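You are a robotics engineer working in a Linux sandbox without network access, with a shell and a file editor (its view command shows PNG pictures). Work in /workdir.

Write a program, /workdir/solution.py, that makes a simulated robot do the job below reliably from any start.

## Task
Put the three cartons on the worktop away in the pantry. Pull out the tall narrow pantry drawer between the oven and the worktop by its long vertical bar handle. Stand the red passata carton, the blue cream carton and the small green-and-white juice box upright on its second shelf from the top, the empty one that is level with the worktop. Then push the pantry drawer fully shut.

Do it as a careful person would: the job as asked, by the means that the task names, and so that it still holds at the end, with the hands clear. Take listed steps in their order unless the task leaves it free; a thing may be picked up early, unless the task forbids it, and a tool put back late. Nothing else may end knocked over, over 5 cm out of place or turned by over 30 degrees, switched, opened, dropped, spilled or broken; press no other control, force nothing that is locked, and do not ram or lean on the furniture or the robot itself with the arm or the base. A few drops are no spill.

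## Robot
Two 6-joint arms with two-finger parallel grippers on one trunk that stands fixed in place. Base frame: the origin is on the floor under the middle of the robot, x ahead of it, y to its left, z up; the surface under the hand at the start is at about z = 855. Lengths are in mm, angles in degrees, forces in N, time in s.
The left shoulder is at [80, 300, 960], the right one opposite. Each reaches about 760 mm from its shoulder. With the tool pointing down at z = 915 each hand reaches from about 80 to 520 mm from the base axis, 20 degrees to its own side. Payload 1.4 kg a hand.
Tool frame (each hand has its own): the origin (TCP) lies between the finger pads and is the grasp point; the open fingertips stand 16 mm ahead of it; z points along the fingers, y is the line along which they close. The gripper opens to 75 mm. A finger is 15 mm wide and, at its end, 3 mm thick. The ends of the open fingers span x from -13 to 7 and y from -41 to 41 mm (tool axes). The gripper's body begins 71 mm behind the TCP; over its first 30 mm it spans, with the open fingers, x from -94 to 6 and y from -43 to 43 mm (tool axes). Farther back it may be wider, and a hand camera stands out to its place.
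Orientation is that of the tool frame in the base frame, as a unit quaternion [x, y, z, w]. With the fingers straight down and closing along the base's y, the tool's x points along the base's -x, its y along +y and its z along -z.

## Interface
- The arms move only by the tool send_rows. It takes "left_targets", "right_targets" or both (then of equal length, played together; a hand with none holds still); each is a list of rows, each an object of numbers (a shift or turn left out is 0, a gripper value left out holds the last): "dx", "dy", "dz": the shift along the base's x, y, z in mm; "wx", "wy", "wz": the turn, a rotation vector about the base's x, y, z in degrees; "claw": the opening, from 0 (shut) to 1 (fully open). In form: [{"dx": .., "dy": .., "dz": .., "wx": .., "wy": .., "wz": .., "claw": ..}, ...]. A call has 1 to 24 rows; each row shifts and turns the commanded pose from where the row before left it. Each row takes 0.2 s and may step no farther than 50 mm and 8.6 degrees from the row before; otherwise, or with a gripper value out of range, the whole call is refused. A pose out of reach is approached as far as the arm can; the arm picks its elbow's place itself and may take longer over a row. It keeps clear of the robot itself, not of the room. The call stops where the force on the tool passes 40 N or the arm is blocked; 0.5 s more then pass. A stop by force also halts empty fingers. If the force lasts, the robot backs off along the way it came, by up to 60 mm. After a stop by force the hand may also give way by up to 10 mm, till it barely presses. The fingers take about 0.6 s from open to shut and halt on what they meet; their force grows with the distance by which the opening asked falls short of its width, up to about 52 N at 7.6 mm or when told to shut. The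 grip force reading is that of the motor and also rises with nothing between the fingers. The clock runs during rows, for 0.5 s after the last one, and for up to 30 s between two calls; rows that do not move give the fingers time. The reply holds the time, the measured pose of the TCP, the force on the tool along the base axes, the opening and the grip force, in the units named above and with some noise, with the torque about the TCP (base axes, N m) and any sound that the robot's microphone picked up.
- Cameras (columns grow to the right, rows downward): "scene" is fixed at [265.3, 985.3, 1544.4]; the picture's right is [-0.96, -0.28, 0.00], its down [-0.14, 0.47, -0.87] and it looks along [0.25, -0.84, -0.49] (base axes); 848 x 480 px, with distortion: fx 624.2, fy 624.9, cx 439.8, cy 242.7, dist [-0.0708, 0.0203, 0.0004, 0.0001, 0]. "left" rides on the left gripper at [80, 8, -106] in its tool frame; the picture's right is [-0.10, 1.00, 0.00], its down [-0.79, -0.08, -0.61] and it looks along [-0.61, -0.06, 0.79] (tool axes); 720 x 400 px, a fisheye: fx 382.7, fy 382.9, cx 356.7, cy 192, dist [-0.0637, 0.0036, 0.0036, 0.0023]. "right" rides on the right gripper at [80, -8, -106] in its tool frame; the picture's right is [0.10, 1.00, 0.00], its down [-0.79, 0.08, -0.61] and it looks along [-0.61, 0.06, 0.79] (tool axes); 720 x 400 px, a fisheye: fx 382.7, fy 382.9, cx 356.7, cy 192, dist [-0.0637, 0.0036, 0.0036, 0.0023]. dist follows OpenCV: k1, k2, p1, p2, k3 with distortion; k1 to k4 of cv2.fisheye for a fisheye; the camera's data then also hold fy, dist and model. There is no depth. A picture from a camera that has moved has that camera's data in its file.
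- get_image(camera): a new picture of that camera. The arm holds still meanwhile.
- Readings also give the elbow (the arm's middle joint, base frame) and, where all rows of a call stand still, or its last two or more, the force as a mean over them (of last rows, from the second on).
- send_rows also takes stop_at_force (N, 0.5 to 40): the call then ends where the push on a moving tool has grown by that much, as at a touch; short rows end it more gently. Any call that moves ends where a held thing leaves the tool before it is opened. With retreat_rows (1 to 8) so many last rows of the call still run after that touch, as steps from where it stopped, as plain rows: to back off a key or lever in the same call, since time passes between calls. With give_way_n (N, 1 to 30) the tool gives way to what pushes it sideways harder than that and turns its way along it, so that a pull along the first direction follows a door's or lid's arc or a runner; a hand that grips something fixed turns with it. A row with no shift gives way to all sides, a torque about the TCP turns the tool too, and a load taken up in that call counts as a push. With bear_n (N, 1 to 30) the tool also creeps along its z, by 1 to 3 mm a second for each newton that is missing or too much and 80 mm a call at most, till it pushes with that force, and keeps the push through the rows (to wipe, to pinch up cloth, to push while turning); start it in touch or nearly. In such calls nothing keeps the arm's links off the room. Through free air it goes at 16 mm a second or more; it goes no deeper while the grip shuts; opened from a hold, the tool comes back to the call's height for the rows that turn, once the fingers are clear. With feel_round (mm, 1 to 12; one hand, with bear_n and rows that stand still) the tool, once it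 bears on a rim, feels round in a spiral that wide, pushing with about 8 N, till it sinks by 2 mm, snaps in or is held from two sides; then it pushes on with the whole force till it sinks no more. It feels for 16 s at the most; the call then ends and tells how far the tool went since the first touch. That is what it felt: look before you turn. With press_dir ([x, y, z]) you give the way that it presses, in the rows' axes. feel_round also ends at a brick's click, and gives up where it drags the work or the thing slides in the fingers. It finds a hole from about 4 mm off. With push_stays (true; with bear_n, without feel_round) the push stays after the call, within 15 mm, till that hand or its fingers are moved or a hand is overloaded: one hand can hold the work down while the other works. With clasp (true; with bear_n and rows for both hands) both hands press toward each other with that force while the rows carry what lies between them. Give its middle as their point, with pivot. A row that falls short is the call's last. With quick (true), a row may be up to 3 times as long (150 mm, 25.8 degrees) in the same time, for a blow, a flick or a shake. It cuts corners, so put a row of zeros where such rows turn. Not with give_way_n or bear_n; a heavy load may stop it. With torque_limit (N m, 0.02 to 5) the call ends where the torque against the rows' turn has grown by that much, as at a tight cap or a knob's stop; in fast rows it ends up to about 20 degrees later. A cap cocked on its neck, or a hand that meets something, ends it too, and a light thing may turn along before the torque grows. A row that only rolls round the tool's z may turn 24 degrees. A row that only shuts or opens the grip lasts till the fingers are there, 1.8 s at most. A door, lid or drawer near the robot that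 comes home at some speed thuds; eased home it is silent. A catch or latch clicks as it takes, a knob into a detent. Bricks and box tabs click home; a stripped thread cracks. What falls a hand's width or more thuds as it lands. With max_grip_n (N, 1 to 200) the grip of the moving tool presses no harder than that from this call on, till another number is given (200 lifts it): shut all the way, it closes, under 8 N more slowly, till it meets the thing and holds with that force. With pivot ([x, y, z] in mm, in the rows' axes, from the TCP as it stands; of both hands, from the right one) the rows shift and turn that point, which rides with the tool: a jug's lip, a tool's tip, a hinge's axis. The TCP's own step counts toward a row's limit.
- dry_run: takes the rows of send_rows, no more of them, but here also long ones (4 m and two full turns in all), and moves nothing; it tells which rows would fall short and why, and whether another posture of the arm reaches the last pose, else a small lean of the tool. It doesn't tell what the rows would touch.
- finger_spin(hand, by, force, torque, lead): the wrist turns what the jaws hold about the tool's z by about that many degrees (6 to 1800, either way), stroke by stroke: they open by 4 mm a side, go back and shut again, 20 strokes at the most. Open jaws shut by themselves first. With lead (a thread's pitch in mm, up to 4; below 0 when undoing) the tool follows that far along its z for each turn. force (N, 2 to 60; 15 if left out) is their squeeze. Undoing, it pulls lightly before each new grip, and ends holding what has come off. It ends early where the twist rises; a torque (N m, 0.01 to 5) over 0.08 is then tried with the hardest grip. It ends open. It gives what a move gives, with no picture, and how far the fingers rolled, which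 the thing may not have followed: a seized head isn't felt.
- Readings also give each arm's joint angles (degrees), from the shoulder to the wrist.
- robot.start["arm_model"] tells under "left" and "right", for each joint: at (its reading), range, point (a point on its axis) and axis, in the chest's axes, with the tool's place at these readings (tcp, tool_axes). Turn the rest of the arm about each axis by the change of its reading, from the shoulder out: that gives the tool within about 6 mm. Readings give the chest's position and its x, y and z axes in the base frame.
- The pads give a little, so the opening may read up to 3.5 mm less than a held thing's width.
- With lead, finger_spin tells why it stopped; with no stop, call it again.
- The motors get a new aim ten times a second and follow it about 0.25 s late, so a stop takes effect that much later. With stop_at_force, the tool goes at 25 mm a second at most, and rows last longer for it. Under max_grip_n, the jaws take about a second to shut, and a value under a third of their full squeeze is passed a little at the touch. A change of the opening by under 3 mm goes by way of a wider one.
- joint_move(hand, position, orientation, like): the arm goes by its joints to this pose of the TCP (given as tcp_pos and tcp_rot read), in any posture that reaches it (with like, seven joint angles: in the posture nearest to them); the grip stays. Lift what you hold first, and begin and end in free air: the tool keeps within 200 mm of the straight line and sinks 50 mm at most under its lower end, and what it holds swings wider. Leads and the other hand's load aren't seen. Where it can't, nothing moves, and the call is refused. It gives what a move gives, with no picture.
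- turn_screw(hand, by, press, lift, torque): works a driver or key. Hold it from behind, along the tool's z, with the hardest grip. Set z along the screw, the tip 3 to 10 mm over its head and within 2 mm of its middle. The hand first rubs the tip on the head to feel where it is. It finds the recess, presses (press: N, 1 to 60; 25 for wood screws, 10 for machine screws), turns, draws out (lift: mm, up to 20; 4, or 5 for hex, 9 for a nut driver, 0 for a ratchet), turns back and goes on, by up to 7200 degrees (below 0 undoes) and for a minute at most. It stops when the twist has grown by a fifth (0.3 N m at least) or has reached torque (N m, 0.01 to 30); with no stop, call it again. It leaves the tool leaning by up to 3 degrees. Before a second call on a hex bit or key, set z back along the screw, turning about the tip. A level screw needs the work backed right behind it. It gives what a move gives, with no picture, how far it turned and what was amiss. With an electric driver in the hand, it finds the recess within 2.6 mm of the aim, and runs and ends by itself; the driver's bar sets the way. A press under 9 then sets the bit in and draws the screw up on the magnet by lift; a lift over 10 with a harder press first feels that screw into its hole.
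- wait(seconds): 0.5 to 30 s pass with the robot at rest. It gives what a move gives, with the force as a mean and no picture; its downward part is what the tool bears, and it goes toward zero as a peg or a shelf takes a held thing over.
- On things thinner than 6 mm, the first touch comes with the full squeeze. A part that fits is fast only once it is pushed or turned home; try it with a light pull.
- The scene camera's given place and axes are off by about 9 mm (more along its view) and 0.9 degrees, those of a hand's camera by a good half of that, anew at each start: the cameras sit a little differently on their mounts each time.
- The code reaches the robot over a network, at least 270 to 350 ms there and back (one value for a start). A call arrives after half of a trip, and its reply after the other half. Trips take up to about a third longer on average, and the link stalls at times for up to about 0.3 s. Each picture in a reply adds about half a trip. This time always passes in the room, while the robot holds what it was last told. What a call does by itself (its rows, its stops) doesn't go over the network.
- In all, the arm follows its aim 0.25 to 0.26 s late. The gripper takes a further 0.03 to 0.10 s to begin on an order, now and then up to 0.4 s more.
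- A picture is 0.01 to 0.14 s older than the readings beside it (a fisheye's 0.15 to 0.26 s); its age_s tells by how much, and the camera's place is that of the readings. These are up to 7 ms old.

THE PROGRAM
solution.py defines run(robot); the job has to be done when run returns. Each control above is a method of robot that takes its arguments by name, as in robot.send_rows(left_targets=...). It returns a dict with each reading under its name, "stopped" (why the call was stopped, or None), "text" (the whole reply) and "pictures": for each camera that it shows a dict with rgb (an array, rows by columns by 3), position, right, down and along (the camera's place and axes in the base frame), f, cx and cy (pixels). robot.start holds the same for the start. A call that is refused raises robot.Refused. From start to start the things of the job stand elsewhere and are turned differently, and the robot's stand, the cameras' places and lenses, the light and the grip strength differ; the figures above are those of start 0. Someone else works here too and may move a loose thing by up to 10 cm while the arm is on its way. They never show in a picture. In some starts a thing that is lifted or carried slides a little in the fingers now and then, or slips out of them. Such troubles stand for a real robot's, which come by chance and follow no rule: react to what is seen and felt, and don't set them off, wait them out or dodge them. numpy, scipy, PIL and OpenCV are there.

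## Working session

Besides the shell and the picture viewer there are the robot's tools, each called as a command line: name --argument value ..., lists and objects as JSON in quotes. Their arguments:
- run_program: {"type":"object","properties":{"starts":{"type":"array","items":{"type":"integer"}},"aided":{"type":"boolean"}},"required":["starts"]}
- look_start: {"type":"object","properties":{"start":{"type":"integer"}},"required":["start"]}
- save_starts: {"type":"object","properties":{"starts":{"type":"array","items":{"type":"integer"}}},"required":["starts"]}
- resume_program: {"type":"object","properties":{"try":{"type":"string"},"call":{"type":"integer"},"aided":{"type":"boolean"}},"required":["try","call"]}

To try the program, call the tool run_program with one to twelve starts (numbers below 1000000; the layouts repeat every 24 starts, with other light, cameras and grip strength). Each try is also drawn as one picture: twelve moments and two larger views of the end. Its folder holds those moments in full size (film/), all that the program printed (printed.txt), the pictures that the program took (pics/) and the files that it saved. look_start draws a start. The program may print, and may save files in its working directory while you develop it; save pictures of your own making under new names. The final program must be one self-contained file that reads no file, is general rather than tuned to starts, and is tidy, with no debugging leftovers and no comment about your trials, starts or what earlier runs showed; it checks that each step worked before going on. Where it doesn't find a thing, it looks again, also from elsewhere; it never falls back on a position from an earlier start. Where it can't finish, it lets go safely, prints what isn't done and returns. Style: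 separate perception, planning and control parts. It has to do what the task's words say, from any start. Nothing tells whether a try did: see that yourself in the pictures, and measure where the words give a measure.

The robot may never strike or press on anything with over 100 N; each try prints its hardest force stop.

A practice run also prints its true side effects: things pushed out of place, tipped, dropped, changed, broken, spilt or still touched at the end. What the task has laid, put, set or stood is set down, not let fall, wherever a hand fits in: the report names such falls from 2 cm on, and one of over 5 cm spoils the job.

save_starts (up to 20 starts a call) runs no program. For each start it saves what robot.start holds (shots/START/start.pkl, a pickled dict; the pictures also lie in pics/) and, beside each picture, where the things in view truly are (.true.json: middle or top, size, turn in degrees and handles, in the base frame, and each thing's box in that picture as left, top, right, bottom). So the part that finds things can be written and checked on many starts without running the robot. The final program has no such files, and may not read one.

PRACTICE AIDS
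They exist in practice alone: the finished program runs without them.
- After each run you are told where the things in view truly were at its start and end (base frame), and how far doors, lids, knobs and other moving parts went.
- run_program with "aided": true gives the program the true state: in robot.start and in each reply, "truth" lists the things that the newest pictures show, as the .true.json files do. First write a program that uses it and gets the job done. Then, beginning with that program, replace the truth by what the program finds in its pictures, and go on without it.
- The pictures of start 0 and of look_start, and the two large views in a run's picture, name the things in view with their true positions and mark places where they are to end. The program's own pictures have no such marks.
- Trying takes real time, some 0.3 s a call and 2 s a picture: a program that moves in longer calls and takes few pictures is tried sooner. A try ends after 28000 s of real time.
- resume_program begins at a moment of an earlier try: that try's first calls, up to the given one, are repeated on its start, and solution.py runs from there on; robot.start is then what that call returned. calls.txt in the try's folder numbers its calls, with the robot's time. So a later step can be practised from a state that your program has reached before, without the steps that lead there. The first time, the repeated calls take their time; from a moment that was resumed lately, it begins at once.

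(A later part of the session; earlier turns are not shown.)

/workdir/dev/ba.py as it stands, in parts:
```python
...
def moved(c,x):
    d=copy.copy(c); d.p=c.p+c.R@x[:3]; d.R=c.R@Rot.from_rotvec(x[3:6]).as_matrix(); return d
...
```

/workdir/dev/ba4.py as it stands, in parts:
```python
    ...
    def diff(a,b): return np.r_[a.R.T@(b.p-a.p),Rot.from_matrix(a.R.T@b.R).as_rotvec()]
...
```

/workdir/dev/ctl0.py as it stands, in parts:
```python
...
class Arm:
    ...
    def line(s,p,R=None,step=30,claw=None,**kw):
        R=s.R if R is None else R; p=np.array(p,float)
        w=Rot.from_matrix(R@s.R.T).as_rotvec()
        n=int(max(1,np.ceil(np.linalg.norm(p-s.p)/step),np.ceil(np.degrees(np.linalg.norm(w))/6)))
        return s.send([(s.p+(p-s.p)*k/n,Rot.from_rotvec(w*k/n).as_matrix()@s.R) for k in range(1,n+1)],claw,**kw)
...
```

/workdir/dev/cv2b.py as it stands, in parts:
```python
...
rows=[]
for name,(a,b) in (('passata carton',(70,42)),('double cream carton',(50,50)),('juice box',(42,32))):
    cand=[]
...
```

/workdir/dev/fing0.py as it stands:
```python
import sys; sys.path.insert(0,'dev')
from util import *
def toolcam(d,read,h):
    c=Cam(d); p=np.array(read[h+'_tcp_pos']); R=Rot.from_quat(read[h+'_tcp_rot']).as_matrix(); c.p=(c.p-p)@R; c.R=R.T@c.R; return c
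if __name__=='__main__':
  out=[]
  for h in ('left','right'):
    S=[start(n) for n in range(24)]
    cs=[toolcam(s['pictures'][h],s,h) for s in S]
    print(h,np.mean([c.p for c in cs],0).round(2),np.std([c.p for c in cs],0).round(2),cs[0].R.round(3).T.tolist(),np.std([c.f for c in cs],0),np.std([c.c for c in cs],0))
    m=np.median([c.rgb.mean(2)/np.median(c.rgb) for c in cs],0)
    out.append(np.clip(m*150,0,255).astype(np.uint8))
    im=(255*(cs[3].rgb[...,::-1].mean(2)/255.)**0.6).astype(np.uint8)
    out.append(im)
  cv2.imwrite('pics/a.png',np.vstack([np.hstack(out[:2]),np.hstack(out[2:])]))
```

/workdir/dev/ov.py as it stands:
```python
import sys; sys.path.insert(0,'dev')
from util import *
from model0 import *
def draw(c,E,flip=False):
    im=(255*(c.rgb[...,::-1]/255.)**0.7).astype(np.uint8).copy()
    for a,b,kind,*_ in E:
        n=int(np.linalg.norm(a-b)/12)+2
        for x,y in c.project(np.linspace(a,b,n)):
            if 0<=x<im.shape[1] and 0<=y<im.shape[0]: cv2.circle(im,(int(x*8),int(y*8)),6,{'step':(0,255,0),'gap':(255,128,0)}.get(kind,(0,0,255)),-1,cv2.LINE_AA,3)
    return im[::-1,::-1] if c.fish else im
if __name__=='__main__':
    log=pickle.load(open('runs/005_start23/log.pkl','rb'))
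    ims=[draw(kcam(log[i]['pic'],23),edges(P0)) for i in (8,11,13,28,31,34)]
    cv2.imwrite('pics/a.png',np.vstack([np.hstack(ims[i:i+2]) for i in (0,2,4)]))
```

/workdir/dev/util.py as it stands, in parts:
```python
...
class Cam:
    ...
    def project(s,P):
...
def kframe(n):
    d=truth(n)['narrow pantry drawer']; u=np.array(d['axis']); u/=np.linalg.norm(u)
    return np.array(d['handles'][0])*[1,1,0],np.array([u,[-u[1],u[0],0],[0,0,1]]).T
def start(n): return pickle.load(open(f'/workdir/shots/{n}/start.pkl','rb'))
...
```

View /workdir/pics/a.png

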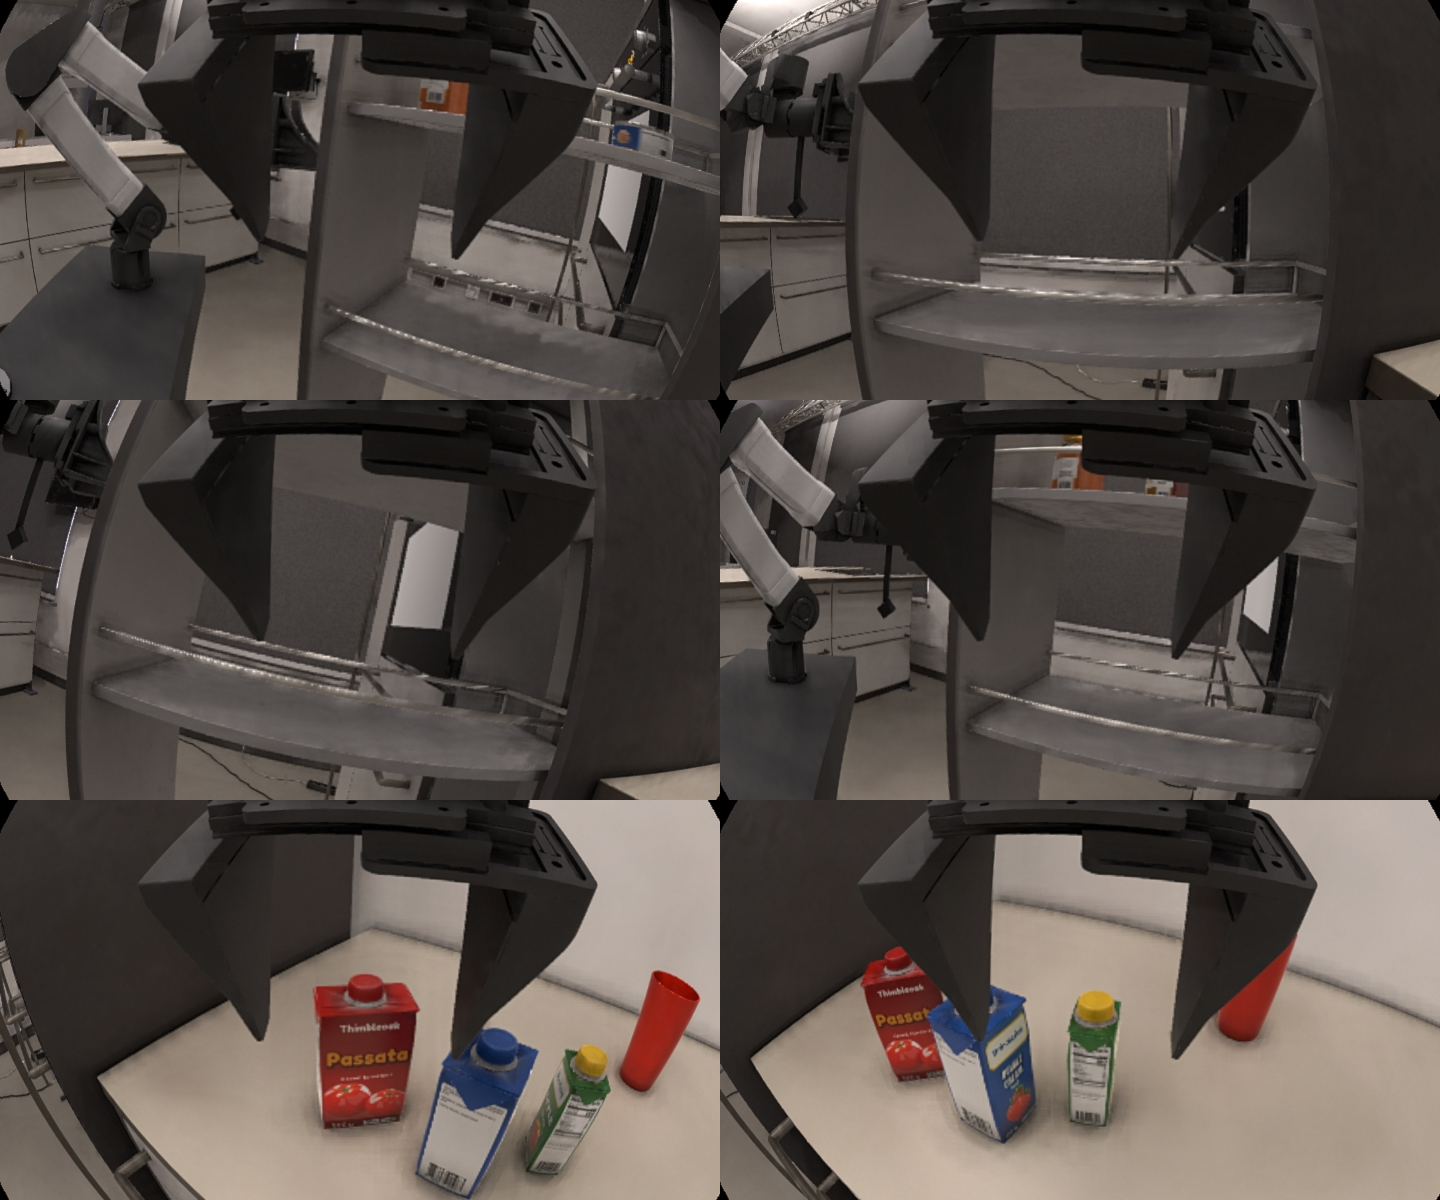

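```bash
mkdir -p /workdir/src && cd /workdir && cat > src/a_geometry.py <<'EOF'
"""Put three cartons away in the pull-out pantry and shut it.

Lengths are in mm, angles in degrees. Places are in the kitchen frame: its origin is on the floor under
the handle bar of the shut pantry, u is the way the pantry pulls out, v points toward the worktop, z up.
A hand's pose is (u, v, z, heading, pitch); the fingers always close along a level line.

Parts: geometry (arm, kitchen, cartons), perception, planning, control, and the job itself.
"""
import copy
import itertools
from dataclasses import dataclass

import cv2
import numpy as np
from scipy.ndimage import gaussian_filter1d
from scipy.spatial.transform import Rotation


class Trouble(Exception):
    """A step could not be planned or did not work out."""


# ======================================================================================================
# Geometry
# ======================================================================================================

SIDES = {"left": 1, "right": -1}
FULL_GRIP = 75.0
JOINT_LOW = np.array([-125.0, -80.0, 22.0, -88.0, -88.0, -118.0])
JOINT_HIGH = np.array([125.0, 118.0, 160.0, 88.0, 88.0, 118.0])
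SHOULDER, UPPER_ARM, FOREARM, WRIST, HAND = np.array(
    [[20, 0, 0], [0, 0, 264], [-60, 0, 245], [0, 0, 74], [44, 0, 166.3]])

WORKTOP, WORKTOP_FRONT, WALL = 855.0, -100.0, -705.0
PANTRY_FRONT, PANTRY_SIDE, TRAVEL = -50.3, 165.8, 440.0
SHELF, RAIL_HEIGHT, RAIL_SIDE, BAR_RADIUS = 850.0, 898.0, 123.0, 7.5
LID_RADIUS, LID_HEIGHT = 13.5, 16.0


@dataclass(frozen=True)
class Kind:
    """A sort of loose thing. Its x runs along its printed faces."""
    name: str
    colour: str
    half_x: float
    half_y: float
    height: float


PASSATA = Kind("passata carton", "red", 36.0, 21.0, 120.0)
CREAM = Kind("cream carton", "blue", 26.0, 26.0, 120.0)
JUICE = Kind("juice box", "green", 21.5, 16.5, 105.0)
CUP = Kind("cup", "red", 38.0, 38.0, 140.0)
CARTONS = (PASSATA, CREAM, JUICE)


def spin(axis, degrees):
    """Rotation matrices about the coordinate axis 0, 1 or 2."""
    angle = np.radians(degrees)
    i, j = (axis + 1) % 3, (axis + 2) % 3
    R = np.zeros(np.shape(angle) + (3, 3))
    R[..., axis, axis] = 1
    R[..., i, i] = R[..., j, j] = np.cos(angle)
    R[..., j, i] = np.sin(angle)
    R[..., i, j] = -R[..., j, i]
    return R


def wrap(degrees, period=360):
    return (degrees + period / 2) % period - period / 2


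def unit(vectors):
    return vectors / (np.linalg.norm(vectors, axis=-1, keepdims=True) + 1e-9)


def stack(*columns):
    return np.stack(np.broadcast_arrays(*columns), -1).astype(float)


def grid(*axes):
    """All combinations of the given values, one to a row."""
    return stack(*np.meshgrid(*axes, indexing="ij")).reshape(-1, len(axes))


class Frame:
    """A place p with axes R (as columns), or a stack of them."""

    def __init__(self, p=(0, 0, 0), R=np.eye(3)):
        self.p, self.R = np.asarray(p, float), R

    def __matmul__(self, other):
        return Frame(self.p + (self.R @ other.p[..., None])[..., 0], self.R @ other.R)

    def inverse(self):
        return Frame(R=np.swapaxes(self.R, -1, -2)) @ Frame(-self.p)

    def out(self, points):
        """Points given in this frame, expressed in the frame that it is given in."""
        return points @ np.swapaxes(self.R, -1, -2) + self.p[..., None, :]

    def into(self, points):
        return (points - self.p[..., None, :]) @ self.R

    def nudged(self, change):
        """Shifted by change[:3] and turned by change[3:], both in its own axes."""
        return self @ Frame(change[:3], Rotation.from_rotvec(change[3:], degrees=True).as_matrix())


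def tool_frame(pose):
    return Frame(pose[..., :3], spin(2, pose[..., 3]) @ spin(1, 90 + pose[..., 4]))


def upright(place):
    """The frame, at its foot, of a thing that stands at (u, v, z, yaw)."""
    return Frame(place[..., :3], spin(2, place[..., 3]))


def beads(corners, radius, spacing):
    """Spheres (x, y, z, radius) strung along a broken line."""
    corners = np.array(corners, float)
    points = [corners[:1]]
    for a, b in zip(corners, corners[1:]):
        points.append(np.linspace(a, b, int(np.ceil(np.linalg.norm(b - a) / spacing)) + 1)[1:])
    points = np.concatenate(points)
    return np.c_[points, np.full(len(points), radius)]


def hand_spheres(width):
    """The gripper, its camera and the fingers at this opening, in the tool frame."""
    finger = np.concatenate([
        beads([(-7, 2, 13), (-37, 3, -25), (-72, 3, -50), (-94, 3, -60), (-94, 18, -65)], 3, 22),
        beads([(7, 2, 13), (9, 3, -18), (9, 16, -52), (9, 21, -66)], 3, 20),
        beads([(-25, 9, -48), (-60, 10, -62)], 12, 40)]) + [0, width / 2, 0, 0]
    return np.concatenate([
        finger, finger * [1, -1, 1, 1],
        beads([(-90, -41, -76), (-90, 41, -76), (-90, 41, -91), (-90, -41, -91)], 4, 30),
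        beads([(-45, -32, -83), (-6, -32, -81), (-6, 32, -81), (-45, 32, -83)], 15, 40),
        beads([(-84, -12, -110), (-84, 12, -110)], 12, 30),
        beads([(-44, 0, -110), (-44, 0, -175)], 34, 25),
        beads([(0, 0, -122), (70, 0, -122)], 10, 15),
        beads([(92, -8, -122), (92, 8, -122)], 17, 20)])


def carton_spheres(kind):
    """The outline of a carton and its lid, in its own frame."""
    x, y, top = kind.half_x - 2, kind.half_y - 2, kind.height - 2
    ring = beads([(x, y, 0), (-x, y, 0), (-x, -y, 0), (x, -y, 0), (x, y, 0)], 2, 30)[1:]
    rings = [ring + [0, 0, z, 0] for z in (2, 22, 45, top * 0.7, top)]
    return np.concatenate(rings + [[[0, 0, top + 5, LID_RADIUS + 2]]])


LINK_SPHERES = (beads([(0, 0, 60), (0, 0, 210)], 36, 50),
                np.concatenate([beads([(0, 0, 0), (-55, 0, 20), (-60, 0, 60)], 46, 45),
                                beads([(-60, 0, 105), FOREARM], 36, 40)]),
                beads([(-45, 0, 35), (-45, 0, 74), (-80, 0, 74)], 40, 40))


class Chain:
    """One arm: its base frame and the angles by which its joints stand off their readings."""

    def __init__(self, base=Frame(), offsets=np.zeros(6)):
        self.base, self.offsets = base, offsets
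        self.ahead = np.degrees(np.arctan2(base.R[1, 0], base.R[0, 0]))

    def links(self, readings):
        """The frames of the upper arm, forearm, wrist and tool."""
        q = np.moveaxis(readings + self.offsets, -1, 0)
        upper = self.base @ Frame(R=spin(2, q[0])) @ Frame(SHOULDER, spin(1, q[1]))
        fore = upper @ Frame(UPPER_ARM, spin(1, q[2]))
        wrist = fore @ Frame(FOREARM, spin(1, q[3]))
        return upper, fore, wrist, wrist @ Frame(WRIST, spin(0, q[4]) @ spin(2, q[5])) @ Frame(HAND)

    def tool(self, readings):
        return self.links(readings)[3]

    def readings(self, tool):
        """Joint readings that put the tool there; a place out of reach gives a straight elbow."""
        centre = self.base.inverse() @ tool @ Frame(-HAND)
        x, y, z = np.moveaxis(centre.p, -1, 0)
        turn = np.degrees(np.arctan2(y, x))
        M = spin(2, -turn) @ centre.R
        lean = np.arctan2(M[..., 0, 2], M[..., 2, 2])
        lean = np.where(lean < -1, lean + 2 * np.pi, lean)
        out, up = np.hypot(x, y) - SHOULDER[0] - WRIST[2] * np.sin(lean), z - WRIST[2] * np.cos(lean)
        a, b = UPPER_ARM[2], np.linalg.norm(FOREARM)
        bend = np.arccos(np.clip((out ** 2 + up ** 2 - a * a - b * b) / (2 * a * b), -1, 1))
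        lift = np.arctan2(out, up) - np.arctan2(b * np.sin(bend), a + b * np.cos(bend))
        elbow = bend + np.arctan2(-FOREARM[0], FOREARM[2])
        rest = stack(lift, elbow, lean - lift - elbow, -np.arcsin(np.clip(M[..., 1, 2], -1, 1)),
                     np.arctan2(M[..., 1, 0], M[..., 1, 1]))
        return np.concatenate([turn[..., None], np.degrees(rest)], -1) - self.offsets

    def slack(self, readings):
        """Degrees left to the nearest joint limit or to a straight elbow."""
        to_limits = np.minimum(readings - JOINT_LOW, JOINT_HIGH - readings).min(-1)
        return np.minimum(to_limits, readings[..., 2] + self.offsets[2] - JOINT_LOW[2] + 4)

    def pose(self, tool):
        """The pose with level fingers that is nearest to this tool frame."""
        heading = np.degrees(np.arctan2(-tool.R[..., 0, 1], tool.R[..., 1, 1]))
        M = spin(2, -heading) @ tool.R
        pitch = np.degrees(np.arctan2(-M[..., 2, 2], M[..., 0, 2]))
        return stack(*np.moveaxis(tool.p, -1, 0), self.unwound(heading), pitch)

    def unwound(self, heading):
        return self.ahead + wrap(heading - self.ahead)

    def spheres(self, readings, tool_spheres):
        """Centres and radii of the spheres of the whole arm; those riding on the tool come last."""
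        parts = LINK_SPHERES + (tool_spheres,)
        centres = [link.out(part[:, :3]) for link, part in zip(self.links(readings), parts)]
        return np.concatenate(centres, -2), np.concatenate(parts)[:, 3]


def block(u, v, z, rounding=0.0, frame=Frame()):
    """An upright box from three spans, as the row (centre, half sizes, yaw, rounding)."""
    spans = np.array([u, v, z], float)
    yaw = np.degrees(np.arctan2(frame.R[1, 0], frame.R[0, 0]))
    return np.r_[frame.out(spans.mean(1)[None])[0], np.abs(np.diff(spans)[:, 0]) / 2, yaw, rounding]


def fixed_blocks():
    """Tall unit, worktop, base units and wall."""
    return [block((-632, PANTRY_FRONT), (-1050, PANTRY_SIDE), (0, 1469)),
            block((WALL, WORKTOP_FRONT), (172, 2500), (826, WORKTOP)),
            block((WALL, -104), (172, 2500), (0, 826)),
            block((WALL - 200, WALL), (-1050, 2500), (0, 2500))]


def pantry_blocks(opening):
    """The front of the pantry drawer and the boards of its shelves."""
    front = block((opening - 66, opening + PANTRY_FRONT), (-147, 147), (143, 1444))
    return [front] + [block((-70, opening - 66), (-128, 128), (top - 11, top)) for top in (562, SHELF, 1130)]


def keep_out_blocks(opening):
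    """Handles, knobs, the tap, the pantry's rails and what its other shelves hold."""
    inside = (-70, opening - 66)
    return [block((-50, 5), (-740, -170), (0, 1440)),
            block((-104, -55), (215, 2500), (0, 790)),
            block((WALL, -400), (1000, 1600), (WORKTOP, 1080)),
            block((opening, opening), (0, 0), (231, 1418), BAR_RADIUS),
            block((opening - 50, opening), (0, 0), (816, 816), BAR_RADIUS),
            block(inside, (-128, 128), (1130, 1444)),
            block(inside, (-128, 128), (143, 800)),
            block(inside, (RAIL_SIDE, RAIL_SIDE), (RAIL_HEIGHT, RAIL_HEIGHT), 4),
            block(inside, (-RAIL_SIDE, -RAIL_SIDE), (RAIL_HEIGHT, RAIL_HEIGHT), 4)]


def trunk_blocks(robot):
    """The robot's plate, mast and head."""
    return [block((-100, 170), (-440, 440), (700, 852), frame=robot),
            block((-20, -20), (0, 0), (850, 1500), 38, robot),
            block((-90, 80), (-90, 90), (1440, 1600), frame=robot)]


def thing_blocks(kind, place):
    """The body and the lid of a thing that stands at (u, v, z, yaw)."""
    frame = upright(place)
    body = block((-kind.half_x, kind.half_x), (-kind.half_y, kind.half_y), (0, kind.height), frame=frame)
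    lid = block((-12, 12), (-12, 12), (kind.height, kind.height + LID_HEIGHT), frame=frame)
    return [body] if kind is CUP else [body, lid]


def sphere_blocks(centres, radii):
    return list(np.c_[centres, np.zeros((len(radii), 4)), radii])


def gaps(centres, radii, blocks):
    """How far each sphere is from the nearest of the blocks."""
    u, v, z = np.moveaxis(centres, -1, 0).astype(np.float32, order="C")
    nearest = np.full(u.shape, 1e4, np.float32)
    for cu, cv, cz, hu, hv, hz, yaw, rounding in np.array(blocks, np.float32):
        a, b = u - cu, v - cv
        if yaw:
            cos, sin = np.cos(np.radians(yaw)), np.sin(np.radians(yaw))
            a, b = a * cos + b * sin, b * cos - a * sin
        a, b, c = (np.maximum(np.abs(d) - half, 0) for d, half in ((a, hu), (b, hv), (z - cz, hz)))
        np.minimum(nearest, np.sqrt(a * a + b * b + c * c) - rounding, out=nearest)
    return nearest - radii


EOF
cat > dev/t_sph.py <<'EOF'
import sys; sys.path.insert(0,'dev')
from util import *
from ba import moved
exec(open('src/a_geometry.py').read())
V,m=pickle.load(open('dev/ba4.pkl','rb'))
pickle.dump([dict(x=v['x'],sig=v['sig'],p=moved(v['c'],v['x']*v['sig']).p,R=moved(v['c'],v['x']*v['sig']).R) for v in V[:24]],open('dev/scene_true.pkl','wb'))
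ims=[]
for n in (0,12,4,21):
    v=V[n]; c=moved(v['c'],v['x']*v['sig']); o,R=kframe(n); rob=Frame(o,R).inverse(); s=start(n)
    im=cv2.resize(c.rgb[...,::-1],None,fx=2,fy=2); im=np.clip(im*1.5,0,255).astype(np.uint8)
    for h,sd in SIDES.items():
        ch=Chain(rob@Frame((60,300*sd,960))); t=rob@Frame(s[h+'_tcp_pos'],Rotation.from_quat(s[h+'_tcp_rot']).as_matrix())
        q=ch.readings(t); print(q.round(1),s[h+'_joint angles'],ch.pose(t).round(1),np.abs(ch.tool(q).p-t.p).max())
        C,r=ch.spheres(q,hand_spheres(75)); uv=c.project(C); rr=r/np.linalg.norm(C-c.p,axis=1)*c.f[0]
        for a,b in zip(uv,rr): cv2.circle(im,tuple((a*2).astype(int)),int(b*2),(0,255,0),1)
    for b in trunk_blocks(rob):
        F=upright(np.r_[b[:3],b[6]]); P=F.out(grid([-1,1],[-1,1],[-1,1])*(b[3:6]+b[7]*np.array([1,1,0]))); uv=c.project(P)
        for i in range(8):
            for k in (1,2,4):
                if i&k and uv[i,0]>-9000 and uv[i^k,0]>-9000: cv2.line(im,tuple((uv[i]*2).astype(int)),tuple((uv[i^k]*2).astype(int)),(0,255,255),1)
    x0={0:696,12:150,4:150,21:150}[n]; ims.append(im[:,x0:x0+1000])
print(len(r))
cv2.imwrite('pics/a.png',np.vstack([np.hstack(ims[:2]),np.hstack(ims[2:])]))
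EOF
python3 dev/t_sph.py; rm -f dev/ba1.pkl dev/ba2.pkl dev/ba3.pkl
```

```text
[ 0.2 26.4 92.3 62.1  0.3  0.3] [-0.3, 26.4, 0.0, 92.3, 62.1, 89.6, -0.3] [ 329.2  201.4  891.7 -135.1   90.8] 1.1368683772161603e-13
[ 0.2 26.7 93.3 60.6  0.3 -0.2] [0.1, 26.7, 0.0, 93.3, 60.6, 90.3, -0.2] [ -95.8  625.7  885.7 -134.7   90.6] 1.1368683772161603e-13
[-0.3 26.6 93.  60.3 -0.1  0.3] [0.3, 26.6, 0.0, 93.0, 60.3, 90.1, -0.3] [ 324.8 -199.5  887.  -135.6   89.9] 1.1368683772161603e-13
[-16.5  25.9  94.2  59.4   0.3 -17.4] [-16.5, 25.8, 0.0, 94.2, 59.4, 90.3, -17.4] [-163.5  313.7  886.3 -134.1   89.5] 1.1368683772161603e-13
[ 0.1 26.7 93.  60.  -0.5  0.2] [-0.1, 26.6, 0.0, 93.1, 59.9, 90.5, -0.2] [ 326.8  196.9  886.1 -135.1   89.7] 2.2737367544323206e-13
[-0.3 26.6 93.4 59.7 -0.3 -0.3] [-0.3, 26.7, 0.0, 93.3, 59.7, 89.6, -0.3] [ -99.   623.7  884.9 -135.    89.7] 1.1368683772161603e-13
[-0.4 26.7 93.3 59.7  0.3  0.3] [0.3, 26.7, 0.0, 93.2, 59.8, 89.7, -0.3] [ 373.3  151.3  884.9 -135.7   89.7] 1.7053025658242404e-13
[ 0.2 26.8 93.4 59.9  0.3 -0.2] [0.2, 26.9, 0.0, 93.3, 60.0, 90.3, -0.2] [ -47.6  574.4  884.  -134.5   90.1] 1.1368683772161603e-13
77
```

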